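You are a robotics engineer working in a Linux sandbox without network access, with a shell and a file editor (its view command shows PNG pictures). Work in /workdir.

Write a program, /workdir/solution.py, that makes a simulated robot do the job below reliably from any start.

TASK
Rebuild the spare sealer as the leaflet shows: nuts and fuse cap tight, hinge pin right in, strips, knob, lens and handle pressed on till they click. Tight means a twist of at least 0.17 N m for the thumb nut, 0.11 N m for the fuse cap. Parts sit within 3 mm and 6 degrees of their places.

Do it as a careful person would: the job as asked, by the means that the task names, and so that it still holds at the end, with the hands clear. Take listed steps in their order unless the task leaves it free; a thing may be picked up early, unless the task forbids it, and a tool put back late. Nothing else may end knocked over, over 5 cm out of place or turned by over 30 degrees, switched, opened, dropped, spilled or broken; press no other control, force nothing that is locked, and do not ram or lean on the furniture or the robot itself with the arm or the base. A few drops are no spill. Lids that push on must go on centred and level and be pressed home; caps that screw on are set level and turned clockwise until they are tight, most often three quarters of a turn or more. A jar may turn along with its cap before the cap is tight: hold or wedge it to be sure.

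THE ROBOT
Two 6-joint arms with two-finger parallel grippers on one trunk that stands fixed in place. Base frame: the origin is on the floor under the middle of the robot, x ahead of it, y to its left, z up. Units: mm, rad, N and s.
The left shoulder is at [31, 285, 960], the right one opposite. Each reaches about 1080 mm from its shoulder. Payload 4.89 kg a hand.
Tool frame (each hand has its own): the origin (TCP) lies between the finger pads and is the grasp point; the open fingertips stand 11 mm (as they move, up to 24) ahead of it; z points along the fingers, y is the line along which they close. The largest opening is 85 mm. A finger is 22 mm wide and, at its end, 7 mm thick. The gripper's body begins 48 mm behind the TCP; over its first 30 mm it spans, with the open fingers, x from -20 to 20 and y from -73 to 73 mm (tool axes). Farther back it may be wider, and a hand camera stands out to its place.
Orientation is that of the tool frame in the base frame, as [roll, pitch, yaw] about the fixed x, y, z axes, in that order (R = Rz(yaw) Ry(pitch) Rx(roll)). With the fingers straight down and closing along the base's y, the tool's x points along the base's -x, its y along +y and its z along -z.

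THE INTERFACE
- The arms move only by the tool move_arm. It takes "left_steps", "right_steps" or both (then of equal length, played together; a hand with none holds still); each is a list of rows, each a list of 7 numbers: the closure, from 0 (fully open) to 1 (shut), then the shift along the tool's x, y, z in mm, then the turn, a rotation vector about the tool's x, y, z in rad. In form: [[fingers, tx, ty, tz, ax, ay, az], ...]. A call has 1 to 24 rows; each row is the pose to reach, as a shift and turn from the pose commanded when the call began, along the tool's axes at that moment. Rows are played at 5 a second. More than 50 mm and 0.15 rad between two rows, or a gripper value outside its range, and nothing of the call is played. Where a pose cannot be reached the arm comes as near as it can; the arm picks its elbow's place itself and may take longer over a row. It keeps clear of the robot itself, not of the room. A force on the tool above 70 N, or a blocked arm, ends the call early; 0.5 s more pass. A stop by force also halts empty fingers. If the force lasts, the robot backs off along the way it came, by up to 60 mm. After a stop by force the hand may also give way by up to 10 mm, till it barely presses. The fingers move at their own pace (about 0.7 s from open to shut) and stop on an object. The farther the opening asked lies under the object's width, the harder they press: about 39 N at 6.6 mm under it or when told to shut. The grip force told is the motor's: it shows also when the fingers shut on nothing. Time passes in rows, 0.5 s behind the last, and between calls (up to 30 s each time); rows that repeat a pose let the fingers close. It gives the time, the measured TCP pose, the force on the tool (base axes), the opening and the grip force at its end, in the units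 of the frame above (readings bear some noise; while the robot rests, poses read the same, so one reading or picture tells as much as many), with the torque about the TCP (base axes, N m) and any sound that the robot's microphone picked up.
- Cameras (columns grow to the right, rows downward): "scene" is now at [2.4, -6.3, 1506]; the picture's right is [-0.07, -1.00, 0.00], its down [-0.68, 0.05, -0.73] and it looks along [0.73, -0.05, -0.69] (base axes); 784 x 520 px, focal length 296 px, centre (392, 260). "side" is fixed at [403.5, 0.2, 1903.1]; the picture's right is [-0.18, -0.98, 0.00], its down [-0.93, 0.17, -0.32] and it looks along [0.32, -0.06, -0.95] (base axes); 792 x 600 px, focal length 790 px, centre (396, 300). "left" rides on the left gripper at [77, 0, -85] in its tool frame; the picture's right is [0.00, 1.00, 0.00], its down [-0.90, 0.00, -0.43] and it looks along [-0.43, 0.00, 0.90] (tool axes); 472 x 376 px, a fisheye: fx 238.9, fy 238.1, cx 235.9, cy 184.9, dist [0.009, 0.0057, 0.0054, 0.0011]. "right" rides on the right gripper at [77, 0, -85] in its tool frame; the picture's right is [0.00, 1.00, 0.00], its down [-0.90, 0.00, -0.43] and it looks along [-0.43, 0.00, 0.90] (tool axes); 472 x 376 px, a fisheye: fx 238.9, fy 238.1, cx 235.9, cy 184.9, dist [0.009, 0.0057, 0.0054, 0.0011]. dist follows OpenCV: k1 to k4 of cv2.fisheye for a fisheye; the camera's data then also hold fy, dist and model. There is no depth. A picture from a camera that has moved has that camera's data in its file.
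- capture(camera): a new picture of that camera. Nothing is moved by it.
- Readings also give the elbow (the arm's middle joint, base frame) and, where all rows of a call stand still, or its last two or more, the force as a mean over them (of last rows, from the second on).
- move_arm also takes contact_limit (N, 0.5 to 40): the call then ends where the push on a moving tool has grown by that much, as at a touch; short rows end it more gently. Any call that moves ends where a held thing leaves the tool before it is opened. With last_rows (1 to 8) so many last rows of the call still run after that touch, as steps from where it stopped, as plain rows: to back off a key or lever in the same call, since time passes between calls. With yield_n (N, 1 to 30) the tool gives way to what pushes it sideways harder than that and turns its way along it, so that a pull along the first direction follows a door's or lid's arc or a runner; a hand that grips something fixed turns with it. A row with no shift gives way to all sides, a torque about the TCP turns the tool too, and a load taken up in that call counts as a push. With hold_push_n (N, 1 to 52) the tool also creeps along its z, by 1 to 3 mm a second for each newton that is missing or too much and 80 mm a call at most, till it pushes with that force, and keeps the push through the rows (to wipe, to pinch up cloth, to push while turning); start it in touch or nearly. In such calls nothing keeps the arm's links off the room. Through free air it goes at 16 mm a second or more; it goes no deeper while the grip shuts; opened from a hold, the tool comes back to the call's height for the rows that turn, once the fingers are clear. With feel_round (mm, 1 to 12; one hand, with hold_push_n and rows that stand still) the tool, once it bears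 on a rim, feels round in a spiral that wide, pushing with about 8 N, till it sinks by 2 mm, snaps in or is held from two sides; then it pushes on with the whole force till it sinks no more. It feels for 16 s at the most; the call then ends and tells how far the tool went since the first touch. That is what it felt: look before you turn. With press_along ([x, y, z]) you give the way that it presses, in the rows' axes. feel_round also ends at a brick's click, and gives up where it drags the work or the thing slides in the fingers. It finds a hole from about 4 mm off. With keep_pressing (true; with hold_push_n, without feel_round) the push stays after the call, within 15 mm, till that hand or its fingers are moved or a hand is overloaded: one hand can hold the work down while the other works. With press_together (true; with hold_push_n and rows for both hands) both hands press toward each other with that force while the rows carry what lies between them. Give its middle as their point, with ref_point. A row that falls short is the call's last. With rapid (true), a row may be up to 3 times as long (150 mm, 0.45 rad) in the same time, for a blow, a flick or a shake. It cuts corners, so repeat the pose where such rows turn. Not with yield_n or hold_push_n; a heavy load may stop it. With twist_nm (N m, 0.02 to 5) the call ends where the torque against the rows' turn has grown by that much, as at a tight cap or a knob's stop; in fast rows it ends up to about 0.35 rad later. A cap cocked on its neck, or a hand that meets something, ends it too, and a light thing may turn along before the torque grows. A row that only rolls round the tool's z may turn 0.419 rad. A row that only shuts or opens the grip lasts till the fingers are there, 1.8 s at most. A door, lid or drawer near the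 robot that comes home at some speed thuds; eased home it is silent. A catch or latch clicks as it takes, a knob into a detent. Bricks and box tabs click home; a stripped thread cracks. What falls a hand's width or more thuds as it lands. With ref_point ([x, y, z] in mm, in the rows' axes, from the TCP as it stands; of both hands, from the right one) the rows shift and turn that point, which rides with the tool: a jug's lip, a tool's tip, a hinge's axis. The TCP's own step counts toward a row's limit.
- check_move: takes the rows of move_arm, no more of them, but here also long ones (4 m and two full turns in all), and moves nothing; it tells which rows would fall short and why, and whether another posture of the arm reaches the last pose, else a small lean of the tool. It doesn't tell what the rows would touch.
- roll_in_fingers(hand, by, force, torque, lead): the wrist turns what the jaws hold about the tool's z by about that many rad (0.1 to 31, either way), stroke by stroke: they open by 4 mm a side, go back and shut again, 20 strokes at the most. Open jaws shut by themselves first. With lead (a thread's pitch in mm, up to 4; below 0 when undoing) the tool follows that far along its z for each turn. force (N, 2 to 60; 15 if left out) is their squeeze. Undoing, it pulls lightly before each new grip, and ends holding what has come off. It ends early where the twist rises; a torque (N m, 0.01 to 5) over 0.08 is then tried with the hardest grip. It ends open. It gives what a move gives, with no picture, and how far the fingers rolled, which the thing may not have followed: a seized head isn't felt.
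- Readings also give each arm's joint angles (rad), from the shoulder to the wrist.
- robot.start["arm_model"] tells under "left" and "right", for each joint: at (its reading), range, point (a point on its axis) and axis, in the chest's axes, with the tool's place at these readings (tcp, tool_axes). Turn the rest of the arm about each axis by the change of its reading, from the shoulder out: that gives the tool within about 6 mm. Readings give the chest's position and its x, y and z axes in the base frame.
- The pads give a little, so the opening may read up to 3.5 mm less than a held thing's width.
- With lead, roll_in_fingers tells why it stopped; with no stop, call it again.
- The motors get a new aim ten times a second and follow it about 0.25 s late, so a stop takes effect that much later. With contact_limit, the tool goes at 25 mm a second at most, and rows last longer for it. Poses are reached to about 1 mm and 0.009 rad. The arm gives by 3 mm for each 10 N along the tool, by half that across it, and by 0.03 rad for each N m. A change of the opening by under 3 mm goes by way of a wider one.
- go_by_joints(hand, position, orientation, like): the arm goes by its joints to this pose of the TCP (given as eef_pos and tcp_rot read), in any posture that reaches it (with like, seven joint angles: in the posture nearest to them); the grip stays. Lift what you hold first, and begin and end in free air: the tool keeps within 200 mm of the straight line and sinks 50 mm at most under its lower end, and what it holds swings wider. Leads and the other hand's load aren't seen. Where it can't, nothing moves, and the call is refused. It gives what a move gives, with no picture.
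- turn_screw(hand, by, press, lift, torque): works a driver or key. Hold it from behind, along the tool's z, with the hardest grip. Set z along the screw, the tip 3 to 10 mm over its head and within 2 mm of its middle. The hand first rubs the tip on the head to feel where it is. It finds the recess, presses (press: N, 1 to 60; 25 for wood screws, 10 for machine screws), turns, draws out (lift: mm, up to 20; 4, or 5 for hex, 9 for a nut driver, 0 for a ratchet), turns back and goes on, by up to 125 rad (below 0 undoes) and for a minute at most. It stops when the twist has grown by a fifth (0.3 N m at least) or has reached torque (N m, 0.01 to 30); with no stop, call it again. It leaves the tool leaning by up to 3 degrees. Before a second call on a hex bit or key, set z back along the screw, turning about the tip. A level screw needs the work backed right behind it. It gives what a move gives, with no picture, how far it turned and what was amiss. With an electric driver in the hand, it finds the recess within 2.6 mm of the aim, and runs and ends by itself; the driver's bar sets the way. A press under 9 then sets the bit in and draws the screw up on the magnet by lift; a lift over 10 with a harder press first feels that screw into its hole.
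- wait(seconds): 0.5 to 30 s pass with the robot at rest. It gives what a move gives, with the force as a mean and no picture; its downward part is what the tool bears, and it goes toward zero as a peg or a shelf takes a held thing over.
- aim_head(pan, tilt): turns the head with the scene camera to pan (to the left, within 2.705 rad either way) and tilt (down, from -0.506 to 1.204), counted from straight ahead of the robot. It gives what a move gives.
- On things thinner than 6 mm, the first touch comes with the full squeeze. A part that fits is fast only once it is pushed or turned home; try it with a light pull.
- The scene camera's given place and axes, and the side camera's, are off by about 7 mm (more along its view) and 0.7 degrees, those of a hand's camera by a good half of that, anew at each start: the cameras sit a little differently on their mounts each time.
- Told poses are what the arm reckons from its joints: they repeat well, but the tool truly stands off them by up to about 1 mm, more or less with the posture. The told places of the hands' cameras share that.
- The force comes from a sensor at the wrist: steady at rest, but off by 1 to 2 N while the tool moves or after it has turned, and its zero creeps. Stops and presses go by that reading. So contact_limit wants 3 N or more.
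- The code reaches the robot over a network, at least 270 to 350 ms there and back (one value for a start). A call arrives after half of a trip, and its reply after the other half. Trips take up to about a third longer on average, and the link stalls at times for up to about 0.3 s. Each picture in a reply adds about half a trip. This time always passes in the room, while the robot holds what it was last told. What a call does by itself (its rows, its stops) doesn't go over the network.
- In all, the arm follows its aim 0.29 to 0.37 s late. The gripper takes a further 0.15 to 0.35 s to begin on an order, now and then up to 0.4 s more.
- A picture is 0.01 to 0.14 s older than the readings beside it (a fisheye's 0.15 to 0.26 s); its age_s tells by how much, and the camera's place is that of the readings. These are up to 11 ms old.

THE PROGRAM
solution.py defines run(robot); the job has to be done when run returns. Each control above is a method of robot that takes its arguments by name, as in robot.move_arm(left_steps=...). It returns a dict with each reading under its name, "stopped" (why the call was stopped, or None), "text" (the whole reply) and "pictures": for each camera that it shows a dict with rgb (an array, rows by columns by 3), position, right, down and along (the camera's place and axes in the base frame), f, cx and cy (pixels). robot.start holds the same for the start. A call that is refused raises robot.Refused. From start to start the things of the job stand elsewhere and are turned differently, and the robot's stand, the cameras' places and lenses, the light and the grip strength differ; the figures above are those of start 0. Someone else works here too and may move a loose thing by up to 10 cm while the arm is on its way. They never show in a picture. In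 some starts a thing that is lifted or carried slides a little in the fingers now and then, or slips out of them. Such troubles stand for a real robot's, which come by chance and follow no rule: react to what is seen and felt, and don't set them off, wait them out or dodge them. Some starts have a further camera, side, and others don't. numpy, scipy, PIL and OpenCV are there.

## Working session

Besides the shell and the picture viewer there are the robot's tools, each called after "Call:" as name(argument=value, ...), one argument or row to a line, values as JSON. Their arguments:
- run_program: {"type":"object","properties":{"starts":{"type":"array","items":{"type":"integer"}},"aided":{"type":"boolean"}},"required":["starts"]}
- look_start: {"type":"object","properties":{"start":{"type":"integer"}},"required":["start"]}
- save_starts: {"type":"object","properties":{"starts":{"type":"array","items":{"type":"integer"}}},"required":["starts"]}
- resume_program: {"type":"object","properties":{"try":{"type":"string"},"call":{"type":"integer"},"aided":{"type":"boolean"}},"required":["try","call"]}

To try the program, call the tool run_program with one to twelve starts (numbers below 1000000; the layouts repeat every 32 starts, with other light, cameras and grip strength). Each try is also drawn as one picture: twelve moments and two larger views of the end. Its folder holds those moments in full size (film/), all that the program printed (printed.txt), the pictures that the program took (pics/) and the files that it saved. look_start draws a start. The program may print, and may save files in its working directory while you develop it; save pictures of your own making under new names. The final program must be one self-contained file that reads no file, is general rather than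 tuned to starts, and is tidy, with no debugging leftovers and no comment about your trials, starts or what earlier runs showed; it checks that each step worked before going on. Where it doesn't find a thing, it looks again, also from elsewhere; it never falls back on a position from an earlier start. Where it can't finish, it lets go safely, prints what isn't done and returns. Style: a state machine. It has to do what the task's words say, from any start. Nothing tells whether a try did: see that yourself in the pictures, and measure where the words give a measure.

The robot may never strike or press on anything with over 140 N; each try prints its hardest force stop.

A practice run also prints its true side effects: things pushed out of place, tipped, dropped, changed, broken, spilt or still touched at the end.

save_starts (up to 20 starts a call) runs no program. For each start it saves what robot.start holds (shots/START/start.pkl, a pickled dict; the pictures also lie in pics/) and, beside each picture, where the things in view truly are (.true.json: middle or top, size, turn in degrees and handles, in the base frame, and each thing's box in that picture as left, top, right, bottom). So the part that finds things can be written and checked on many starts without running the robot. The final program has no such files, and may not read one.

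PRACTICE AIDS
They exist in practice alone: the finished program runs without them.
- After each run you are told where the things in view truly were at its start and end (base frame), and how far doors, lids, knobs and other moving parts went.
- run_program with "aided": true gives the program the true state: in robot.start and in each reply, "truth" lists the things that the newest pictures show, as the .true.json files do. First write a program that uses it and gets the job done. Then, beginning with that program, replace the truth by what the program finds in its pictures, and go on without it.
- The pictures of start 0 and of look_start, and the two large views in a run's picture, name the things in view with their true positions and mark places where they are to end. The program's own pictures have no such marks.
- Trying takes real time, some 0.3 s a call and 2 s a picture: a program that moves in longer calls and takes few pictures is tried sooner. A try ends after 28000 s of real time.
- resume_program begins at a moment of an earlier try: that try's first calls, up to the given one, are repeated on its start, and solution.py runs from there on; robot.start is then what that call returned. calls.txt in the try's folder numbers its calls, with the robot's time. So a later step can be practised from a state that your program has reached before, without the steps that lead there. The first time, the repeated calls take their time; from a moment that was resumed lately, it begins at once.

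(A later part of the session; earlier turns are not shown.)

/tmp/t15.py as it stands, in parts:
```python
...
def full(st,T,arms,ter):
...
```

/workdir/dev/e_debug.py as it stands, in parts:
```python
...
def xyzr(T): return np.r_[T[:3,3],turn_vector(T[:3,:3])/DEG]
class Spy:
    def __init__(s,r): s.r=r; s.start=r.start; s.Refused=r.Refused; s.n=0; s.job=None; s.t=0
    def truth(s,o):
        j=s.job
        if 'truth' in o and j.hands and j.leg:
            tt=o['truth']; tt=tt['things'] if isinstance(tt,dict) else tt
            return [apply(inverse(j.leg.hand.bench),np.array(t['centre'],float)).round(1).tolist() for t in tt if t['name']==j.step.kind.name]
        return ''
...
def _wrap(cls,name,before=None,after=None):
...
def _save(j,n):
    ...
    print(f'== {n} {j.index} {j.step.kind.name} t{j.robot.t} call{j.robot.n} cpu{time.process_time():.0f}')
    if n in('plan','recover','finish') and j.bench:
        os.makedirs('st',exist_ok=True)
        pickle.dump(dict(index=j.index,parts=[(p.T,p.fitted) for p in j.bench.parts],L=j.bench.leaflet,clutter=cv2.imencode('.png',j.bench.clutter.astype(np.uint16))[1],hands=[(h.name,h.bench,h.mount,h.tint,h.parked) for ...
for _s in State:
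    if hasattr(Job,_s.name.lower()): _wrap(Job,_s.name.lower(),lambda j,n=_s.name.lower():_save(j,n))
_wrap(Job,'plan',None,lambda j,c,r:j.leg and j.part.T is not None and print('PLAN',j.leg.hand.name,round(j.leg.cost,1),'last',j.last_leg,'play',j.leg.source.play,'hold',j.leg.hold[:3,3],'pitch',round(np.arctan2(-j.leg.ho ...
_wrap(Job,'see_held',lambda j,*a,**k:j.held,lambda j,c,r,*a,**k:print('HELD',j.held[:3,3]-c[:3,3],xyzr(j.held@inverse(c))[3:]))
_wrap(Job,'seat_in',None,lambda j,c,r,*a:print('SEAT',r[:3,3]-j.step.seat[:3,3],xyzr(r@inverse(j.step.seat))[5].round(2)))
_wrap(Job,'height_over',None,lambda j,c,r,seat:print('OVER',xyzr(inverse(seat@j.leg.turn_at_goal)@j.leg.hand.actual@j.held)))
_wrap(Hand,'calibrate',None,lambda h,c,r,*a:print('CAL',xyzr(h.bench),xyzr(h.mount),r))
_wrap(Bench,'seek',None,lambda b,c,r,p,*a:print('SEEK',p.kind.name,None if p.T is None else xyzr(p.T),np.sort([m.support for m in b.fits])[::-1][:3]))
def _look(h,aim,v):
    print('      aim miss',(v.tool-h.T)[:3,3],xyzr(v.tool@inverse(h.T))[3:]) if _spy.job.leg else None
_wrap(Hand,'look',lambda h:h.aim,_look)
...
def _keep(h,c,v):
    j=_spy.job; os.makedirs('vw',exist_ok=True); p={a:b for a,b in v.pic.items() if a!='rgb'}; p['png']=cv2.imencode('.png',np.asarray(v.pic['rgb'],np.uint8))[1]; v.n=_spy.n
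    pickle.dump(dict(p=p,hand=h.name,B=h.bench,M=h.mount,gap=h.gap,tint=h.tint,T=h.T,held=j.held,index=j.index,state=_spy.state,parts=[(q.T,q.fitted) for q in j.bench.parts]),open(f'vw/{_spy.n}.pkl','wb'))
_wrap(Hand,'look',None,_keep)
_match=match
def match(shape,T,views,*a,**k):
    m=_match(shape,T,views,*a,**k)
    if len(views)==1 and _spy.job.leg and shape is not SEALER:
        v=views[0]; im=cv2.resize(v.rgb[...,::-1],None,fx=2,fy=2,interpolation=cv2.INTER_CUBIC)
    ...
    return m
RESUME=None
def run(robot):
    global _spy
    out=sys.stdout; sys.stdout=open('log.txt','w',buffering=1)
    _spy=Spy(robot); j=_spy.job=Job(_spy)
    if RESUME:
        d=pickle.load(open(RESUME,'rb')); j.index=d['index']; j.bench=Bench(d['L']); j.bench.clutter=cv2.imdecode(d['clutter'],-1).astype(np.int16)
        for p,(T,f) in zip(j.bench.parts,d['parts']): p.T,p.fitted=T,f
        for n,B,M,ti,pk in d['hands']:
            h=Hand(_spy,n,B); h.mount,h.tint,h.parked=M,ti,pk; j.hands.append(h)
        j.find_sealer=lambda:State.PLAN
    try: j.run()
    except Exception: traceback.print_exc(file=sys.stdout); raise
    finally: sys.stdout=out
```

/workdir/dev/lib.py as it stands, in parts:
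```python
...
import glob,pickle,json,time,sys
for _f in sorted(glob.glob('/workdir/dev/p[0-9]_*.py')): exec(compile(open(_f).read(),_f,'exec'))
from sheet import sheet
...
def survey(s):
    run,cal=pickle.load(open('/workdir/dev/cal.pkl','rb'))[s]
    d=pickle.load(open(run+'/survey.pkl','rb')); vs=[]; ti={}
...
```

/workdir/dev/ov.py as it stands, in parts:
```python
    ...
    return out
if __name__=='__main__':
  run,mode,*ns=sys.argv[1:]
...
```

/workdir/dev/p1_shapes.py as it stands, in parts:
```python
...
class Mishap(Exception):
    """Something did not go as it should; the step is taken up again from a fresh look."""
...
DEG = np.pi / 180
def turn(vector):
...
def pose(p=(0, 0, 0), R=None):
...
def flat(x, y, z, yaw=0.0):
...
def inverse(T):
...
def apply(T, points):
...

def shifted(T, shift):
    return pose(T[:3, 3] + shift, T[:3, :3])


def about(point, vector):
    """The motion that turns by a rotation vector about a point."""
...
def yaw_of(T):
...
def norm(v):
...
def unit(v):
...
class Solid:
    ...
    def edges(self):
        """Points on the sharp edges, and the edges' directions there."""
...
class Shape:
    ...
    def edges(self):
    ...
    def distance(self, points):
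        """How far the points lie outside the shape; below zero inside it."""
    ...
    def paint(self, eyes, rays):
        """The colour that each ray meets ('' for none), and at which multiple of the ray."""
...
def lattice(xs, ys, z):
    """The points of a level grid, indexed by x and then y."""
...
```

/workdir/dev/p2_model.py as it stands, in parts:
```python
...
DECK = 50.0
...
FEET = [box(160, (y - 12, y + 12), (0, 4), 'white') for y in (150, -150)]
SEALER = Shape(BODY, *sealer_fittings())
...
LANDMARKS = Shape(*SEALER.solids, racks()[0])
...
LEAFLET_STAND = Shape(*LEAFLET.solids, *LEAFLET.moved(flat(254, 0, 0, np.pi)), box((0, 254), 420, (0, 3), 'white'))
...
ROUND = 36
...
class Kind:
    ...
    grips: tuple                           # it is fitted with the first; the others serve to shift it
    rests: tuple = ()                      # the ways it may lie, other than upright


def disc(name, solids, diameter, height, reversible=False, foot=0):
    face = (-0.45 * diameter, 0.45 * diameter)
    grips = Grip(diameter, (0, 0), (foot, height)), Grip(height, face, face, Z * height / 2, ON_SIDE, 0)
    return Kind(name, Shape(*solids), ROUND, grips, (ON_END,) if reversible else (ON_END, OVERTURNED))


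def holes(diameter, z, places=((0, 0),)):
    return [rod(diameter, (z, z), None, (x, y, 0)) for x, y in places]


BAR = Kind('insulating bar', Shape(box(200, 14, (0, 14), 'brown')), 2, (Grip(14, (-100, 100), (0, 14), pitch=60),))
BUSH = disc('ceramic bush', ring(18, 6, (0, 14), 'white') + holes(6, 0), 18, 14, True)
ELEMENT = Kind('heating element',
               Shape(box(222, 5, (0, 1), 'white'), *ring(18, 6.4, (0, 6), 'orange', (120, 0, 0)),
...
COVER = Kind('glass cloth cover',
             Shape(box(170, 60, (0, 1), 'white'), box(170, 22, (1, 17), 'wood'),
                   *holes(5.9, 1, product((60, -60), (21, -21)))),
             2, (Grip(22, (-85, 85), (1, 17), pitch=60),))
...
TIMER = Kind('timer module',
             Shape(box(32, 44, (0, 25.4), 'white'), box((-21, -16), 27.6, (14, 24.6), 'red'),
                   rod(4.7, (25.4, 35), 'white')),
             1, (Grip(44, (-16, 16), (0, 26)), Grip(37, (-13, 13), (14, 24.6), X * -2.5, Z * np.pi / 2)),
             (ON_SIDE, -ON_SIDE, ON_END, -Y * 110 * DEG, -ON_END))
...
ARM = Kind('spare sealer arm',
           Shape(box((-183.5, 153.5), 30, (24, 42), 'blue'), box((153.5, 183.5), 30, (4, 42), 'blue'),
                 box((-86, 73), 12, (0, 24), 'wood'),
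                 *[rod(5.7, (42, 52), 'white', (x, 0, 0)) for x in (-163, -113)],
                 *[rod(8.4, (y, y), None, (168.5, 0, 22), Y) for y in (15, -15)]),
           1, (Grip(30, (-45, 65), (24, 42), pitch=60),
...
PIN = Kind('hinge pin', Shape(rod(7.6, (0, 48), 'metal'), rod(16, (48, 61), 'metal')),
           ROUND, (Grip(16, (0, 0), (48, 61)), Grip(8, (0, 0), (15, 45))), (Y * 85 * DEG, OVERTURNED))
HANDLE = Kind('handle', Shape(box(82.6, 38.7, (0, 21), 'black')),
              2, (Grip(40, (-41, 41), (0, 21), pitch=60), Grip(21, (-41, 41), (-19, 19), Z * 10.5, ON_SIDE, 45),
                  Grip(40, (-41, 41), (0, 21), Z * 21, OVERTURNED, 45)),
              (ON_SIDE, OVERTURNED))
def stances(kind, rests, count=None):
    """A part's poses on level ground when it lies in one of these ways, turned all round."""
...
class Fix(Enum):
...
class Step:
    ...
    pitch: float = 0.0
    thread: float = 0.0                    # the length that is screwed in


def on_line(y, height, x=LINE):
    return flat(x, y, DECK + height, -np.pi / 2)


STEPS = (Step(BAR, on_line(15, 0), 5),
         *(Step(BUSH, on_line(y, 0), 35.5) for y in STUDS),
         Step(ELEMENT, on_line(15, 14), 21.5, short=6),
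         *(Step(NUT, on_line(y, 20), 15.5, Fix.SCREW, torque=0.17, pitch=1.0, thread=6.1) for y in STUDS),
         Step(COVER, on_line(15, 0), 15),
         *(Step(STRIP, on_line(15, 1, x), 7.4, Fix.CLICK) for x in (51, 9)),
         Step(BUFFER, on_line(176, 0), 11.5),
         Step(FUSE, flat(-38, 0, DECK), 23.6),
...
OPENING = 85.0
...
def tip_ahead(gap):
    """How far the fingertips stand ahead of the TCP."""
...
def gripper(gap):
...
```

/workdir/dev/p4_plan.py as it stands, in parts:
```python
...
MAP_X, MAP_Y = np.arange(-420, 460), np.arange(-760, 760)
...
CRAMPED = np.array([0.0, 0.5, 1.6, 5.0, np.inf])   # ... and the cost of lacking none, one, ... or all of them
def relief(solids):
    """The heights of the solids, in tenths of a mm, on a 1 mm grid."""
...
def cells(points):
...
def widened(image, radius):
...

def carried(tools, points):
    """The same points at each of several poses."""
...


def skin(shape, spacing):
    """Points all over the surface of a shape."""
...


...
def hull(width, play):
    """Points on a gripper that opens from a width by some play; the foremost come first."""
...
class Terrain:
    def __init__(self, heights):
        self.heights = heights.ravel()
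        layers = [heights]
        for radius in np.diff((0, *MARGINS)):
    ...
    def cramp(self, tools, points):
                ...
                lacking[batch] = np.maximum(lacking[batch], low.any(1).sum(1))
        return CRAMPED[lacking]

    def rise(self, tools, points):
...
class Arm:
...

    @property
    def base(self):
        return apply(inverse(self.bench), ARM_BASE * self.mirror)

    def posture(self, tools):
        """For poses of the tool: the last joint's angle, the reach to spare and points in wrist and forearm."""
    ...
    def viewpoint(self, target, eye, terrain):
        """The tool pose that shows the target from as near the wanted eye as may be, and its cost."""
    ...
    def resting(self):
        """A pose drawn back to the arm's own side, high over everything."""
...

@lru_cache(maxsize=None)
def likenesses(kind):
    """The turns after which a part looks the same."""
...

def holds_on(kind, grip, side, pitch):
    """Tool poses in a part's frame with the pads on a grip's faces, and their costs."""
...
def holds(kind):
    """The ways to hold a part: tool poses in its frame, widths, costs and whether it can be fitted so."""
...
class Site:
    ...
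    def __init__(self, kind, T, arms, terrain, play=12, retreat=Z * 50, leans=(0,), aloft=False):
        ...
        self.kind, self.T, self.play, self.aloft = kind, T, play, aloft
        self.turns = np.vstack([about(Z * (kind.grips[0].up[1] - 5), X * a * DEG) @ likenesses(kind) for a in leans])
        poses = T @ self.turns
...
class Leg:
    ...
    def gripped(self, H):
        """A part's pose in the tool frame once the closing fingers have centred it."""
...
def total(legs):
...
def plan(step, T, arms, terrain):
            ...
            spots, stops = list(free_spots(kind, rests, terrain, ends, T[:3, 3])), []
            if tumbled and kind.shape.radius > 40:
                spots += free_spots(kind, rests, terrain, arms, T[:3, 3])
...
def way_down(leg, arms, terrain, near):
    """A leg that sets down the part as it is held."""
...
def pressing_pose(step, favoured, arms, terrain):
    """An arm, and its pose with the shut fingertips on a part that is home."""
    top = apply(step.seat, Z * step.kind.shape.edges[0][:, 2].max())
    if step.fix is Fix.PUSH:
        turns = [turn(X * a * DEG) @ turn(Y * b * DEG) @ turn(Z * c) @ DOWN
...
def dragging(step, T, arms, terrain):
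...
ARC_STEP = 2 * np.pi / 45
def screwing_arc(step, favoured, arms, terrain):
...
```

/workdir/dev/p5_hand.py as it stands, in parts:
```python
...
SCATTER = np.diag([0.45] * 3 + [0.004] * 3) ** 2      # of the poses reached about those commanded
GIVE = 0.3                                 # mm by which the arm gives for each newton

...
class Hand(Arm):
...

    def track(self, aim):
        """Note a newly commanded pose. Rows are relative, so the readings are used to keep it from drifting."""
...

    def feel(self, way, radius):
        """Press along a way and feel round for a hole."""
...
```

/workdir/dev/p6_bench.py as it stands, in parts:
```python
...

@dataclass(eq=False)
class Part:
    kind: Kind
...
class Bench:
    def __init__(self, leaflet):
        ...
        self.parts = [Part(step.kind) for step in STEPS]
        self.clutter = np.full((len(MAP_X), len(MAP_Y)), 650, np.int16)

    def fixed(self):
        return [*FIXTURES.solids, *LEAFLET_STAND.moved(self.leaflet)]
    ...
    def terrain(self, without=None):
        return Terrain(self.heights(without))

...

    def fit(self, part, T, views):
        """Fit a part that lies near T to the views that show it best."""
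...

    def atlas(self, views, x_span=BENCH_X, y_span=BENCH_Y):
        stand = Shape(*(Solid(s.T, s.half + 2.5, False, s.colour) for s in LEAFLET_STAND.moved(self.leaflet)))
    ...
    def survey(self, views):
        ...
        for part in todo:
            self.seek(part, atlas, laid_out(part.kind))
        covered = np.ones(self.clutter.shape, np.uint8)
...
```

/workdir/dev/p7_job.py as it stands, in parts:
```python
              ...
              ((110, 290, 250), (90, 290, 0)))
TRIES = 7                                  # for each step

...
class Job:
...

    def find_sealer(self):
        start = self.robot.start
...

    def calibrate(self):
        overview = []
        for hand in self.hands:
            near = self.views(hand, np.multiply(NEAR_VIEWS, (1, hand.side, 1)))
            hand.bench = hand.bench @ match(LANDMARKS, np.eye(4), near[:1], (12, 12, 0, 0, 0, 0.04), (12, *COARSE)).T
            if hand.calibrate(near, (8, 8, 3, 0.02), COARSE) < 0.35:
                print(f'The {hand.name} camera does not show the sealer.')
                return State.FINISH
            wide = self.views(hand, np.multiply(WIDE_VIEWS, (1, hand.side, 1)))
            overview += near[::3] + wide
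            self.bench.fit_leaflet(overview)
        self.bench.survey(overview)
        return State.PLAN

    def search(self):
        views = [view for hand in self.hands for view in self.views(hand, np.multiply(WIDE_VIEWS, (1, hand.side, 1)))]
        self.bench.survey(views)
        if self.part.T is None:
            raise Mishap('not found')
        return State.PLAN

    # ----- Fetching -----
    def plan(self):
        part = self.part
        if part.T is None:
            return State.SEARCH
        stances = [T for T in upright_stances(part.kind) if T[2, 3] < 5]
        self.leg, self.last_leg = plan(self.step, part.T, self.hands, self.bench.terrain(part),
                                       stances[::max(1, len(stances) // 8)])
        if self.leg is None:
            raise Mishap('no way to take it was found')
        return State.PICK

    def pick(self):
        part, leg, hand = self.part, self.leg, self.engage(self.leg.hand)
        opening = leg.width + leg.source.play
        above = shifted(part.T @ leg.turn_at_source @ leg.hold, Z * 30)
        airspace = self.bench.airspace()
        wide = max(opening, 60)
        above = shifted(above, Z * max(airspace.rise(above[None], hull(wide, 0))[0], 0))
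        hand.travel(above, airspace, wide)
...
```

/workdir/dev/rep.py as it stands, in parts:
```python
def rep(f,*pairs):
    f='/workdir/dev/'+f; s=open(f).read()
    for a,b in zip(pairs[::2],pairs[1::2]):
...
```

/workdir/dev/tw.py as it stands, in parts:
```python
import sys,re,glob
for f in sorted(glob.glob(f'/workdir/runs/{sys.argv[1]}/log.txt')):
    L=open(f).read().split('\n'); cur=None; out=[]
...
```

```bash
cd /workdir/dev; cat > /tmp/r1.py <<'EOF'
import sys; sys.path.insert(0,'/workdir/dev')
from rep import rep
rep('p2_model.py',
'''    thread: float = 0.0                    # the length that is screwed in
''','''    thread: float = 0.0                    # the length that is screwed in

    def offset(self, T):
        """How far the worse end of a part at T is from its place: across the way in, and along it."""
        ends = self.kind.ends
        offsets = carried(inverse(self.seat) @ T @ self.kind.likenesses, ends) - ends
        least = offsets[norm(offsets).max(1).argmin()]
        return norm(least[:, :2]).max(), np.abs(least[:, 2]).max()

    def started(self, T):
        """Whether a part at T is some way into its place."""
        across, along = self.offset(T)
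        return across < 3.5 and along < self.entry - 1
''',
'''    rests: tuple = ()                      # the ways it may lie, other than upright
''','''    rests: tuple = ()                      # the ways it may lie, other than upright

    @cached_property
    def likenesses(self):
        """The turns after which it looks the same."""
        return np.array([flat(0, 0, 0, 2 * np.pi * k / self.turns) for k in range(self.turns)])

    @cached_property
    def is_long(self):
        return bool(self.shape.radius > 40)

    @cached_property
    def ends(self):
        axis = Z if self.turns == ROUND else X
        return self.shape.middle + np.outer((-0.5, 0.5), axis * np.ptp(self.shape.edges[0] @ axis))
''')
rep('p1_shapes.py','''def shifted(T, shift):''','''def carried(poses, points):
    """The same points at each of several poses."""
    poses = poses.astype(np.float32)
    return points.astype(np.float32) @ poses[:, :3, :3].transpose(0, 2, 1) + poses[:, None, :3, 3]


def shifted(T, shift):''')
rep('p4_plan.py',("def carried(tools","def skin"),'',
('@lru_cache(maxsize=None)\ndef likenesses','def holds_on'),'',
'likenesses(kind) for','kind.likenesses for',
'tumbled and kind.shape.radius > 40','tumbled and kind.is_long',
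'''    def __init__(self, heights):
        self.heights = heights.ravel()
''','''    def __init__(self, heights, shunned=()):
        self.heights, self.shunned = heights.ravel(), shunned
''',
'''        return CRAMPED[lacking]
''','''        return CRAMPED[lacking] + sum(3 * ramp(norm((tools - T) @ (50, 0, -100, 1)), 40, 15) for T in self.shunned)
''',
'''    top = apply(step.seat, Z * step.kind.shape.edges[0][:, 2].max())
''','''    top = apply(step.seat, Z * (200 - step.kind.shape.paint(Z * 200, -Z)[1][0]))
''')
rep('p5_hand.py','''    def track(self, aim):''','''    @property
    def twist(self):
        return self.reading('wrist_torque')[2]

    def track(self, aim):''',
'''    def feel(self, way, radius):''','''    def grasp(self, width):
        """Shut the fingers. Tells whether they stop on something of this width."""
        self.jaws(0)
        return max(width - 4, EMPTY) < self.gap < width + 4

    def push(self, way, force):
        """Go slowly along a way. Tells whether something stopped it with this force."""
        return bool(self.shift(way, 2, contact_limit=force))

    def feel(self, way, radius):''',
'''GIVE = 0.3 ''','''EMPTY = 1.5                                # fingers closer than this hold nothing
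GIVE = 0.3 ''')
rep('p6_bench.py',
'''@dataclass(eq=False)
class Part:''','''def settled(kind, T, heights):
    """A level pose lowered onto the ground, a long part leaning as it would; and whether that ground is uneven."""
    points, centre = skin(kind.shape, 5), apply(T, kind.shape.middle)
    uneven = np.ptp(heights[cells(apply(T, points))]) > 20
    poses, costs = T[None], np.zeros(1)
    if uneven and kind.is_long:
        tilts = np.array(list(product(range(-45, 46, 15 if kind in (COVER, HANDLE) else 45), range(-36, 37, 2)))) * DEG
        tilts = tilts[(tilts[:, 0] == 0) | (kind in (COVER, HANDLE))]
        poses = np.array([about(centre, b * np.cross(Z, T[:3, 0])) @ about(centre, a * T[:3, 0]) @ T for a, b in tilts])
        costs = 10 * norm(tilts)
    p = carried(poses, points)
    rise = (heights[cells(p)] / 10 - p[..., 2]).max(1)
    best = (rise + costs).argmin()
    return shifted(poses[best], Z * rise[best]), uneven


@dataclass(eq=False)
class Part:''',
'''        self.clutter = np.full((len(MAP_X), len(MAP_Y)), 650, np.int16)
''','''        self.clutter = np.full((len(MAP_X), len(MAP_Y)), 650, np.int16)
        self.shunned = []                  # tool poses that have failed in the present step
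''',
'return Terrain(self.heights(without))','return Terrain(self.heights(without), self.shunned)',
('    def fit(self, part, T, views):','    def atlas(self'),
'''    def fit(self, part, T, views, leans):
        """Fit a part that lies near T to the views that show it best."""
        shape = part.kind.shape
        centre, probes = apply(T, shape.middle), apply(T, shape.edges[0][::5])
        screens = self.screens(centre, shape.radius, part)
        views = sorted(views, key=lambda v: norm(v.C[:3, 3] - centre) - 500 * v.shows(probes, screens).mean())[:5]
        sigma = (5, 5, 8 * leans, 0.05 * leans, 0.1 * leans, 0.1)
        return match(shape, T, views, sigma, COARSE, screens, axes=turn(Z * yaw_of(T)))

    def ranked(self, part, trials, views):
        """The fits from trial poses that run into nothing else, the best first. A trial tells whether it may lean."""
        fits = sorted(((self.fit(part, T, views, leans), leans) for T, leans in trials), key=lambda f: -f[0].support)
        fits = [self.fit(part, m.T, views, leans) for m, leans in fits[:2]] + [m for m, _ in fits]
        solid, core = Shape(*SEALER.solids, *self.loose(part)), skin(part.kind.shape, 6)
        fits = [m for m in fits if m.seen > 0.8 and solid.distance(apply(m.T, core)).min() > -3]
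        return sorted(fits, key=lambda m: -m.support)

    def confirm(self, part, views):
        """A part's pose from views of where it lay, or None if they show that it is gone."""
        shape = part.kind.shape
        found = match(shape, part.T, views, (2, 2, 0, 0, 0, 0.03), COARSE, self.screens(part.centre, shape.radius, part))
        if found.seen < 0.25:
            return part.T
        return found.T if found.support > 0.6 * LEAST_SUPPORT[part.kind] else None

    def seek(self, part, atlas):
        """The pose of a part that lies the way it was set out, or None."""
        shape = part.kind.shape
        taken = widened(relief(self.loose(part) + FEET + LEAFLET_STAND.moved(self.leaflet)), 3).ravel()
        allowed = taken[cells(lattice(atlas.xs, atlas.ys, 0))] == 0
        trials = atlas.propose(shape, laid_out(part.kind), 4 if part.kind.is_long else 10, allowed)
        if part.kind in (ARM, TIMER, PIN):
            trials += [about(apply(T, shape.middle), Z * np.pi) @ T for T in trials[:3]]
        fits = self.ranked(part, [(T, part.kind in RAISED) for T in trials], atlas.views)
        return levelled(part.kind, fits[0].T) if fits and fits[0].support > LEAST_SUPPORT[part.kind] else None

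    def hunt(self, part, atlas, allowed=True):
        """Fits for a part that may lie any way up and on anything, the best first."""
        kind, shape = part.kind, part.kind.shape
        spots = cells(lattice(atlas.xs, atlas.ys, 0))
        alike = [s for s in self.fixed() + self.loose(part) if s.colour in shape.colours and norm(s.half) < 190]
        allowed = allowed & (widened(relief(alike + LEAFLET_STAND.moved(self.leaflet)), 1).ravel()[spots] == 0)
        allowed &= cv2.erode(self.clutter, np.ones((5, 5))).ravel()[spots] == 0
        heights = cv2.erode(relief(self.fixed() + self.loose(part)), np.ones((5, 5))).ravel()
        high = heights[spots] > 300
        trials = []
        for rest in (np.zeros(3), *kind.rests):
            for z, level in ((0, ~high), (DECK, high), *[(DECK / 2, True)] * kind.is_long):
                ways = [shifted(T, Z * z) for T in stances(kind, [rest])]
                trials += atlas.propose(shape, ways, 3, allowed & level) if np.any(allowed & level) else []
        trials += [about(apply(T, shape.middle), Z * np.pi) @ T for T in trials if kind.turns == 1 or abs(T[2, 2]) < 0.7]
        return self.ranked(part, [settled(kind, T, heights) for T in trials], atlas.views)

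    def review(self, atlas):
        """Look for the loose parts that these views show to be gone from their places."""
        for part in self.parts:
            if part.T is not None and not part.fitted:
                views = [view for view in atlas.views if norm((view.C[:3, 3] - part.centre)[:2]) < 180]
                if self.confirm(part, views) is None:
                    found = self.seek(part, atlas)
                    part.T = part.T if found is None else found

''',
'''            self.seek(part, atlas, laid_out(part.kind))''','''            part.T = self.seek(part, atlas)''')
rep('p7_job.py',
('TRIES = 7','    def find_sealer'),
'''PATIENCE = 14                              # a step is planned this many times at most
TOLERANCE = 2.6                            # mm by which a part may be seen off its place


class State(Enum):
    FIND_SEALER = auto()
    CALIBRATE = auto()
    PLAN = auto()
    SEARCH = auto()
    DRAG = auto()
    PICK = auto()
    HAND_OVER = auto()
    SET_DOWN = auto()
    INSERT = auto()
    PRESS = auto()
    SCREW = auto()
    CHECK = auto()
    RECOVER = auto()
    FINISH = auto()
    DONE = auto()


def sights_round(target, spread, height, bearings):
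    """Pairs of a camera place and the point looked at."""
    return [(target + turn(Z * a) @ X * spread + Z * height, target) for a in bearings]


def close_sights(kind, T):
    if kind.shape.radius < 60:
        return sights_round(apply(T, kind.shape.middle), 70, 130 + kind.shape.radius, np.array([180, 60, -60]) * DEG)
    sides = yaw_of(T) + np.array([90, -90]) * DEG
    ends = apply(T, 0.6 * kind.ends + 0.4 * kind.shape.middle)
    return sights_round(ends[0], 70, 160, sides) + sights_round(ends[1], 70, 160, sides[::-1])


class Job:
    """Each state is a method that does its work and names the next state."""

    def __init__(self, robot):
        self.robot = robot
        self.hands, self.bench = [], None
        self.hand = None                   # the one that is over the bench
        self.index = 0
        self.legs = []                     # what is left of the plan for the present step
        self.held = None                   # the carried part's pose in the tool frame
        self.trail = []                    # the places where the part last was
        self.history = []                  # the states that the present step has been through

    @property
    def step(self):
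        return STEPS[self.index]

    @property
    def part(self):
        return self.bench.parts[self.index]

    @property
    def leg(self):
        return self.legs[0]

    def run(self):
        state = State.FIND_SEALER
        while state is not State.DONE:
            self.history.append(state)
            try:
                state = getattr(self, state.name.lower())()
            except (Mishap, self.robot.Refused) as trouble:
                print(f'{self.step.kind.name}: {trouble}')
                if state is State.FINISH:
                    break
                state = State.RECOVER if self.history.count(State.RECOVER) < 2 * PATIENCE else State.FINISH

    # ----- Looking -----
    def park(self, hand):
        if not hand.parked:
            hand.travel(hand.resting(), self.bench.airspace())
            hand.parked = True

    def engage(self, hand):
        """Only one hand is over the bench at a time."""
        for other in self.hands:
            if other is not hand:
                self.park(other)
        self.hand = hand
        return hand

    def views(self, sights, hands):
        airspace, views = self.bench.airspace(), []
        for eye, target in sights:
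            options = [(hand, *hand.viewpoint(target, eye, airspace)) for hand in hands]
            hand, tool, cost = min(options, key=lambda option: option[2] + 2 * option[0].parked)
            if np.isfinite(cost):
                self.engage(hand).travel(tool, airspace, OPENING)
                views.append(hand.look())
        return views

''',
("    def calibrate(self):",None),
'''    def calibrate(self):
        overview = []
        for hand in self.hands:
            near = self.views(np.multiply(NEAR_VIEWS, (1, hand.side, 1)), [hand])
            hand.bench = hand.bench @ match(LANDMARKS, np.eye(4), near[:1], (12, 12, 0, 0, 0, 0.04), (12, *COARSE)).T
            if hand.calibrate(near, (8, 8, 3, 0.02), COARSE) < 0.35:
                raise Mishap(f'the {hand.name} camera does not show the sealer')
            overview += near[::3] + self.views(np.multiply(WIDE_VIEWS, (1, hand.side, 1)), [hand])
            self.bench.fit_leaflet(overview)
        self.bench.survey(overview)
        return State.PLAN

    def search(self):
        """Look for the part round where it last was, then all over the bench."""
        near = [(eye, (eye + target) * (0.5, 0.5, 0)) for place in self.trail
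                for eye, target in sights_round(place * (1, 1, 0), 100, 275, np.array([180, 60, -60]) * DEG)]
        everywhere = [np.multiply(sight, (1, side, 1)) + [Z * 30, Z * 0]
                      for side in (1, -1) for sight in NEAR_VIEWS[::3] + WIDE_VIEWS]
        for sights in (near, everywhere):
            views = self.views(sights, self.hands)
            if views and self.identify(self.bench.atlas(views)):
                return State.PLAN
        raise Mishap('it is not to be seen')

    def identify(self, atlas):
        """Take a close look at whatever may be the part. Tells whether it was found."""
        bench, part, kind = self.bench, self.part, self.part.kind
        bench.review(atlas)
        suspects = [m.T for m in bench.hunt(part, atlas) if m.support > 0.2]
        if State.INSERT in self.history:
            at_seat = self.fit_at_seat(atlas.views)
            suspects.insert(0 if at_seat.support > 0.45 else 2, at_seat.T)
        places, best = [], Match(None, 0, 0)
        for T in suspects:
            place = apply(T, kind.shape.middle)
            if len(places) > 3 or best.support > LEAST_SUPPORT[kind] + 0.12 or any(norm(place - p) < 15 for p in places):
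                continue
            places.append(place)
            part.T = T
            views = self.views(close_sights(kind, T), self.hands)
            part.T = None
            if views:
                reach = kind.shape.radius + 40
                closer = bench.atlas(views, *(place[:2, None] + (-reach, reach)))
                within = norm(lattice(closer.xs, closer.ys, place[2]) - place) < 12 + kind.shape.radius / 3
                fits = bench.hunt(part, closer, within) + bench.ranked(part, [(T, False)], views)
                fits += [self.fit_at_seat(views)] if norm(place - self.step.seat[:3, 3]) < 50 else []
                best = max([best, *fits], key=lambda m: m.support)
        part.T = best.T if best.support > 0.85 * LEAST_SUPPORT[kind] else None
        return part.T is not None

    # ----- Fetching -----
    def plan(self):
        step, part = self.step, self.part
        if self.history.count(State.PLAN) > PATIENCE:
            return State.FINISH
        if part.T is None:
            return State.SEARCH
        self.trail = [part.centre]
        remedy = State.SCREW if step.fix is Fix.SCREW else State.PRESS
        if step.started(part.T) and [s for s in self.history if s in (remedy, State.INSERT)][-2:] != [remedy] * 2:
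            return remedy
        self.legs = plan(step, part.T, self.hands, self.bench.terrain(part))
        if np.isinf(total(self.legs)):
            return State.DRAG
        cramped = self.leg.source.least > 5.5 or self.leg.source.play < 7
        return State.DRAG if cramped and State.DRAG not in self.history[-4:] else State.PICK

    def drag(self):
        """Slide a part that the fingers cannot get round, with the fingertips on its top."""
        part = self.part
        way = dragging(self.step, part.T, self.hands, self.bench.terrain(part))
        if way is None:
            raise Mishap('it is hard to get at')
        hand, tool, shift = way
        above = self.approach(hand, tool)
        if not self.still_there():
            return State.PLAN
        hand.move(above, opening=0)
        hand.move(shifted(tool, Z * 8), 5, contact_limit=5)
        if not hand.push(-Z * 16, 3) or apart(hand.actual, tool)[0] > 6:
            self.bench.shunned.append(tool)
            raise Mishap('the fingertips did not come down on it')
        hand.shift(-Z * 5 * GIVE)
        hand.shift(shift, 4, contact_limit=8)
        part.T = shifted(part.T, (hand.actual - tool)[:3, 3] * (1, 1, 0))
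        self.lift()
        self.trail, part.T = [part.centre], None
        return State.SEARCH

    def approach(self, hand, tool):
        """Go to above a tool pose, with the fingers wide enough to see between them."""
        airspace = self.bench.airspace()
        above = shifted(tool, Z * max(airspace.rise(tool[None], hull(60, 0))[0], 30))
        self.engage(hand).travel(above, airspace, 60)
        return above

    def still_there(self):
        """Correct the part's pose from a new picture. Tells whether the plan still holds."""
        part = self.part
        found = self.bench.confirm(part, [self.hand.look()])
        if found is None and State.SEARCH not in self.history[-3:]:
            raise Mishap('it is no longer where it was')
        if found is None:
            return True
        moved = norm(apply(found - part.T, part.kind.ends)).max()
        if moved > 4 and State.SEARCH in self.history[-3:]:
            return True
        part.T = found
        return moved < 4

    def pick(self):
        part, leg, hand = self.part, self.leg, self.leg.hand
        above = self.approach(hand, part.T @ leg.turn_at_source @ leg.hold)
        if not self.still_there():
            return State.PLAN
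        tool = part.T @ leg.turn_at_source @ leg.hold
        near = shifted(tool, 22 * unit(Z - tool[2, 1] * tool[:3, 1]))
        hand.move(shifted(near, Z * (above[2, 3] - near[2, 3])), opening=leg.width + leg.source.play)
        if hand.follow(between(hand.T, near, 5) + between(near, tool, 4), contact_limit=5):
            if hand.actual[2, 3] - tool[2, 3] > 3.5:
                self.bench.shunned.append(tool)
                raise Mishap('the fingers met something on the way down')
            hand.shift(Z * 0.3)
        if not hand.grasp(leg.width):
            self.bench.shunned.append(tool)
            raise Mishap('the fingers did not get it')
        self.held = leg.gripped(inverse(hand.actual) @ part.T @ leg.turn_at_source)
        self.withdraw()
        return self.errand()

    def errand(self):
        """The state that ends the present leg."""
        if self.leg.goal.aloft:
            return State.HAND_OVER
        return State.SET_DOWN if self.legs[1:] else State.INSERT

    def check_grip(self):
        if self.hand.gap < EMPTY:
            raise Mishap('it slipped out of the fingers')

    def carry(self, T):
        """Bring the held part to a pose."""
        load = apply(self.held, skin(self.part.kind.shape, 12))
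        self.hand.travel(T @ inverse(self.held), self.bench.airspace(self.part), load=load)
        self.check_grip()

    def see_held(self, view):
        """Measure how the part lies in the fingers; it may have slid down or swung between the pads."""
        shape = self.part.kind.shape
        T, across = view.tool @ self.held, view.tool[:3, 1]
        pads = apply(view.tool, Z * (tip_ahead(self.hand.gap) - 5))
        sight, down = unit(pads - view.C[:3, 3]), unit(across[2] * across - Z)
        firm = match(shape, T, [view], (0.7, 0.4, 0.2, 0.004, 0.01, 0.004), FINE, None, pads,
                     np.c_[np.cross(across, sight), across, sight])
        trials = [match(shape, shifted(about(pads, swing * DEG * across) @ T, drop * down), [view],
                        (1.2, 0.4, 4, 0.004, 0.05, 0.004), COARSE, None, pads, np.c_[np.cross(across, down), across, down])
                  for drop, swing in ((0, 0), (5, 0), (-5, 0), (10, 0), (5, 9), (5, -9))]
        slid = max(trials, key=lambda m: m.support)
        corners = shape.edges[0]
        moved = norm(view.project(apply(slid.T, corners)) - view.project(apply(T, corners))).mean()
        found = slid if moved > 2.5 and slid.support > 1.2 * firm.support + 0.05 else firm
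        self.held = inverse(view.tool) @ found.T

    def let_go(self, T):
        """Open the fingers, leaving the part at T, and lift them clear."""
        self.hand.jaws(self.leg.width + self.leg.goal.play)
        self.part.T, self.held = T, None
        self.trail = [self.part.centre]
        self.lift()

    def lift(self):
        hand = self.hand
        hand.shift(Z * max(self.bench.terrain().rise(hand.T[None], hull(60, 0))[0], 0))

    def hand_over(self):
        giver, leg, shape = self.hand, self.legs[1], self.part.kind.shape
        taker, T = leg.hand, leg.source.T
        self.carry(T @ self.leg.turn_at_goal)
        self.see_held(giver.look())
        giver.move(T @ self.leg.turn_at_goal @ inverse(self.held))
        self.check_grip()
        hold = leg.turn_at_source @ leg.hold
        taker.travel(T @ hold @ pose(-Z * 100), self.bench.airspace(self.part), leg.width + leg.source.play)
        taker.move(T @ hold @ pose(-Z * 40))
        screens = Shape(*gripper(giver.gap).moved(giver.T))
        T = match(shape, T, [taker.look()], (1.5, 1.5, 1.5, 0.01, 0.01, 0.01), COARSE, screens).T
        taken = not taker.move(T @ hold, 4, contact_limit=5) and taker.grasp(leg.width)
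        if taken:
            self.hand, self.legs = taker, self.legs[1:]
            self.held = leg.gripped(inverse(taker.actual) @ T @ leg.turn_at_source)
        free = giver if taken else taker
        free.jaws(free.gap + 20)
        free.move(free.T @ pose(-Z * 100))
        self.park(free)
        if not taken:
            raise Mishap('the other hand did not get it')
        return self.errand()

    def set_down(self):
        hand, T = self.hand, self.leg.goal.T @ self.leg.turn_at_goal
        self.carry(shifted(T, Z * 40))
        self.see_held(hand.look())
        tool = T @ inverse(self.held)
        hand.move(shifted(tool, Z * 35))
        if not hand.shift(-Z * 27, 5, contact_limit=4):
            hand.push(-Z * 20, 3)
        self.check_grip()
        if apart(hand.actual, tool)[0] > 8:
            self.bench.shunned.append(tool)
            raise Mishap('it did not come down on the table')
        self.let_go(self.leg.goal.T)
        return State.PLAN

    # ----- Fitting -----
    def sealer_in(self, view, in_front):
        """Where a view shows the sealer, judged by its edges near the step's seat; and what may hide things there."""
        place = self.step.seat[:3, 3]
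        screens = Shape(*self.bench.screens(place, 150, self.part).solids, *in_front)
        return match(SEALER, np.eye(4), [view], (1, 1, 0.4, 0, 0, 0.003), FINE, screens, place, farthest=260).T, screens

    def seat_in(self, view, in_front):
        """Where a view shows the step's seat."""
        shift, screens = self.sealer_in(view, in_front)
        for base in (step for step in STEPS if step.kind is self.step.base):
            found = match(base.kind.shape, shift @ base.seat, [view], (1, 0, 0, 0, 0, 0.01), COARSE[1:], screens)
            shift = found.T @ inverse(base.seat)
        return shift @ self.step.seat

    def line_up(self, heights):
        """Bring the held part in line with its seat, by sight. Gives the seat as seen."""
        hand, step = self.hand, self.step
        for height in heights:
            view = hand.look()
            self.see_held(view)
            seat = self.seat_in(view, step.kind.shape.moved(hand.T @ self.held))
            tool = seat @ flat(0, 0, step.entry + height) @ self.leg.turn_at_goal @ inverse(self.held)
            hand.move(tool, 4, contact_limit=8)
            self.check_grip()
        return seat

    def height_over(self, seat):
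        return (inverse(seat) @ self.hand.actual @ self.held)[2, 3]

    def withdraw(self):
        """Draw the held part back out of its place, if it is in there."""
        step = self.step
        across, along = step.offset(self.hand.T @ self.held)
        if across < 12 and along < step.entry + 8:
            self.hand.shift(step.seat[:3, 2] * (step.entry + 10 - self.height_over(step.seat)), 4, contact_limit=30)

    def click(self):
        """Push on until the part clicks. Tells whether it did."""
        for force in (10, 30):
            self.hand.push(-self.step.seat[:3, 2] * (3 + GIVE * force), force)
            if 'snap' in self.hand.heard:
                return True
        return False

    def insert(self):
        hand, step = self.hand, self.step
        way = -step.seat[:3, 2]
        self.carry(step.seat @ flat(0, 0, step.entry + 10) @ self.leg.turn_at_goal)
        seat = self.line_up((6, 4))
        hand.heard = ''
        rest = step.short + step.thread
        end = step.short if step.fix is Fix.PUSH else -5
        for radius in (3, 3, 4, 0):
            hand.push(way * (self.height_over(seat) - end), 4)
            self.check_grip()
            before = self.height_over(seat)
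            if before < rest + 1.5 or 'snap' in hand.heard or not radius:
                break
            hand.feel(way, radius)
            if not rest + 1.5 < self.height_over(seat) < before - 1:
                break
        self.check_grip()
        if self.height_over(seat) > rest + 7.5 or (step.fix is Fix.CLICK and not self.click()):
            self.bench.shunned.append(step.seat @ self.leg.turn_at_goal @ self.leg.hold)
            raise Mishap('it did not go in')
        self.let_go(step.seat)
        return {Fix.SCREW: State.SCREW, Fix.PUSH: State.PRESS}.get(step.fix, State.CHECK)

    def press(self):
        """Ease a part the rest of the way in with the shut fingertips."""
        step = self.step
        way = -step.seat[:3, 2]
        hand, tool = pressing_pose(step, self.hand, self.hands, self.bench.terrain(self.part))
        back = max(step.offset(self.part.T)[1], step.short) + 12
        self.engage(hand).travel(shifted(tool, -way * back), self.bench.airspace(), 0)
        hand.heard = ''
        met = hand.push(way * (back + 7), 12 if step.fix is Fix.PUSH else 4)
        if met and (step.fix is not Fix.PUSH or (tool - hand.actual)[:3, 3] @ way > 2):
            hand.feel(way, 2)
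        if met and step.fix is Fix.CLICK:
            self.click()
        left = (tool - hand.actual)[:3, 3] @ way
        hand.shift(-way * 8)
        self.part.T = shifted(step.seat, -way * max(left, 0))
        self.lift()
        if not met or left > TOLERANCE:
            raise Mishap('it could not be pressed home')
        return State.CHECK

    def screw(self):
        """Turn in strokes with a light grip until the twist rises, then tighten."""
        step, part = self.step, self.part
        hand, arc = screwing_arc(step, self.hand, self.hands, self.bench.terrain(part))
        width = step.kind.grips[0].width
        self.engage(hand).travel(shifted(arc[0], Z * 35), self.bench.airspace(), 50)
        seat = self.seat_in(hand.look(), part.solids)
        arc = seat @ inverse(step.seat) @ arc
        sweep = (len(arc) - 1) * ARC_STEP
        stroke = [shifted(T, Z * step.pitch * (sweep - k * ARC_STEP) / (2 * np.pi)) for k, T in enumerate(arc)]
        hand.jaws(width + 7)
        hand.move(stroke[0], 5, contact_limit=6)
        for _ in range(int(1.3 * 2 * np.pi * step.thread / step.pitch / sweep) + 5):
            hand.jaws(width - 4.5)
            if hand.reading('grasp_force') < 3 or hand.gap > width + 3:
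                raise Mishap('it is not on its thread')
            twists = []
            for rows in (stroke[-5::-2][::-1], stroke[-3:-2], stroke[-1:]):    # a knurled rim bears unevenly
                hand.follow(rows, rapid=True)
                twists.append(hand.twist)
            hand.jaws(width + 7)
            stiff = max(twists) - hand.twist > 0.07
            hand.follow(stroke[-4::-3] + stroke[:1], rapid=True)
            if stiff and self.tighten(seat[:3, 3], width):
                part.T = step.seat
                self.lift()
                return State.CHECK
        raise Mishap('it does not get tight')

    def tighten(self, centre, width):
        """Turn on by small steps with the hardest grip. Tells whether the twist rose well over what is asked."""
        hand, start, slack = self.hand, self.hand.T, self.hand.twist
        hand.jaws(0)
        for angle in np.arange(2, 50, 2) * DEG:
            hand.follow([about(centre, -Z * angle) @ start])
            twist = hand.twist
            if twist - slack > self.step.torque + 0.08 or (angle > 12 * DEG and twist - slack < 0.04):
                break
        hand.jaws(width + 7)
        twist -= hand.twist
        hand.move(start)
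        return twist > self.step.torque + 0.05

    def fit_at_seat(self, views):
        """Fit the part to views of its seat, on which it may stand higher or askew."""
        step, shape = self.step, self.step.kind.shape
        screens = self.bench.screens(step.seat[:3, 3], shape.radius, self.part)
        sigma = (1.5, 1.5, 2, 0.01, 0.03, 0.02)
        fits = [match(shape, step.seat @ flat(0, 0, height), views, sigma, COARSE, screens, axes=step.seat[:3, :3])
                for height in np.arange(0, min(step.entry + 3, 25), 7)]
        best = max(fits, key=lambda m: m.support)
        return best if best.support > 1.15 * fits[0].support else fits[0]

    def check(self):
        """See that the part is in its place, in doubt from more sides. The pin's place has been felt."""
        step, part = self.step, self.part
        if step.fix is not Fix.PUSH:
            self.hand.jaws(70)
            views = [] if part.kind.is_long else [self.hand.look()]
            if not (views and self.seems_seated(views)):
                if not self.seems_seated(self.views(close_sights(part.kind, step.seat), self.hands)):
                    print(f'{part.kind.name}: it is not in its place')
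                    return State.PLAN
        part.T, part.fitted = step.seat, True
        self.history, self.trail, self.bench.shunned = [], [], []
        if self.index == len(STEPS) - 1:
            return State.FINISH
        self.index += 1
        return State.PLAN

    def seems_seated(self, views):
        part = self.part
        for view in views:
            view.C = inverse(self.sealer_in(view, part.kind.shape.moved(self.step.seat))[0]) @ view.C
        found = self.fit_at_seat(views)
        part.T = found.T if found.support > 0.75 * LEAST_SUPPORT[part.kind] else None
        return part.T is not None and max(self.step.offset(part.T)) < TOLERANCE

    # ----- Trouble, and the end -----
    def recover(self):
        """Try once more with a part that is still held, or set it down; look for one that is not."""
        if self.history[-2] in (State.FIND_SEALER, State.CALIBRATE):
            return self.history[-2] if len(self.history) < 8 else State.FINISH
        hand, part = self.hand, self.part
        if self.held is not None:
            hand.jaws(0)
            place = apply(hand.T @ self.held, part.kind.shape.middle)
            if hand.gap > EMPTY:
                self.withdraw()
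                if self.history[-2] is State.INSERT and self.history[-3] is not State.RECOVER:
                    return State.INSERT
                self.legs = [way_down(self.leg, self.hands, self.bench.terrain(part), place)]
                return State.SET_DOWN if np.isfinite(self.leg.cost) else State.FINISH
            back = self.trail[-1] - place
            self.held, self.trail = None, [place] + [place + unit(back) * min(norm(back), 160)] * bool(norm(back[:2]) > 70)
        hand.jaws(hand.gap + 6)
        self.lift()
        part.T = None
        return State.PLAN

    def finish(self):
        missing = [step.kind.name for k, step in enumerate(STEPS) if not (self.bench and self.bench.parts[k].fitted)]
        print('Not fitted: ' + ', '.join(missing) if missing else 'The sealer is rebuilt.')
        if self.held is not None:
            self.hand.shift(-Z * self.hand.T[2, 3], 4, contact_limit=4)
            self.let_go(self.hand.T @ self.held)
        for hand in self.hands:
            self.park(hand)
        return State.DONE


def run(robot):
    Job(robot).run()
''')
rep('e_debug.py',
"if 'truth' in o and j.hands and j.leg:","if 'truth' in o and j.hand:",
"return [apply(inverse(j.leg.hand.bench),np.array(t['centre'],float)).round(1).tolist() for t in tt if t['name']==j.step.kind.name]",
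"s.true=[apply(inverse(j.hand.bench),np.array(t['centre'],float)).round(1).tolist()+[round(t['yaw']-yaw_of(j.hand.bench)/DEG),t['tilt']] for t in tt if t['name']==j.step.kind.name]; return s.true",
"s.job=None; s.t=0","s.job=None; s.t=0; s.true=None; s.state=''",
"if n in('plan','recover','finish') and j.bench:","if n in('plan','finish') and j.bench:",
"dict(index=j.index,parts=","dict(index=j.index,trail=j.trail,history=[h.name for h in j.history[:-1]],hand=j.hand.name,parts=",
("_wrap(Job,'plan',None","_wrap(Job,'see_held'"),
'''def _desc(legs): return 'NONE' if not np.isfinite(total(legs)) else '>'.join(f"{l.hand.name[0]}{l.cost:.0f}"+('' if l.width==l.source.kind.grips[0].width else f'w{l.width:.0f}')+('' if l.source.play in(12,30) else f'p{l.source.play}')+'^'*l.goal.aloft for l in legs)
_wrap(Job,'plan',None,lambda j,c,r:r in(State.PICK,State.DRAG) and print('PLAN',_desc(j.legs),'hold',j.leg.hold[:3,3],'pitch',round(np.arctan2(-j.leg.hold[0,2],-j.leg.hold[2,2])/DEG),'part',xyzr(j.part.T)))
def _pose(k,T): return f"{apply(T,k.shape.middle).round(1)} tilt {np.arccos(np.clip(T[2,2],-1,1))/DEG:.0f} dir {np.arctan2(*T[1::-1,2 if k.turns==ROUND else 0])/DEG:.0f}"
_wrap(Job,'fit_at_seat',None,lambda j,c,r,v:print('CHECK' if _spy.state=='check' else 'ATSEAT',len(v),np.array(j.step.offset(r.T)),round(r.support,2),round(r.seen,2)))
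_wrap(Job,'identify',None,lambda j,c,r,a:print('FOUND',_pose(j.part.kind,j.part.T) if r else None,'true',_spy.true))
_wrap(Job,'tighten',None,lambda j,c,r,*a:print('TIGHT',r))
_wrap(Bench,'hunt',None,lambda b,c,r,p,*a:print('HUNT',len(r),*[f'{m.support:.2f} {_pose(p.kind,m.T)};' for m in r[:4]]))
''',
"@j.leg.hand.actual@","@j.hand.actual@",
("_wrap(Bench,'seek'","def _look"),
'''_wrap(Bench,'ranked',None,lambda b,c,r,*a:setattr(b,'fits',r))
_wrap(Bench,'seek',None,lambda b,c,r,p,*a:print('SEEK',p.kind.name,None if r is None else xyzr(r),np.array([m.support for m in b.fits[:4]])))
''',
"if _spy.job.leg else None","if _spy.state in('pick','insert') else None",
"dict(p=p,hand=h.name,","dict(true=_spy.true,p=p,hand=h.name,",
"if len(views)==1 and _spy.job.leg and shape is not SEALER:","if len(views)==1 and _spy.job.legs and shape is _spy.job.step.kind.shape and _spy.state!='search' and m.support>_best.get(_spy.n,-1):\n        _best[_spy.n]=m.support",
"_match=match\n","_match=match; _best={}\n",
("RESUME=None",None),
'''RESUME=None
SAB=None
def _sabotage(j):
    """SAB: dict(drop=steps, noscrew, last)"""
    rng=np.random.default_rng(int(os.getcwd().split('start')[-1].split('_')[0])); todo=set(SAB.get('drop',())); follow=Hand.follow; carry=Job.carry; fin=Job.finish
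    def f(h,poses,*a,**k):
        if getattr(h,'sab',0):
            h.sab=0; todo.discard(j.index); n=int(rng.uniform(0.1,0.9)*len(poses))+1; print('SABOTAGE',n,len(poses),poses[n-1][:3,3])
            follow(h,poses[:n],*a,**k); follow(h,(poses[n:]+poses[-1:]*3)[:3],h.gap+8); h.jaws(0); return 'dropped on purpose'
        return follow(h,poses,*a,**k)
    def c(j,T): j.hand.sab=j.index in todo; carry(j,T)
    def finish(j):
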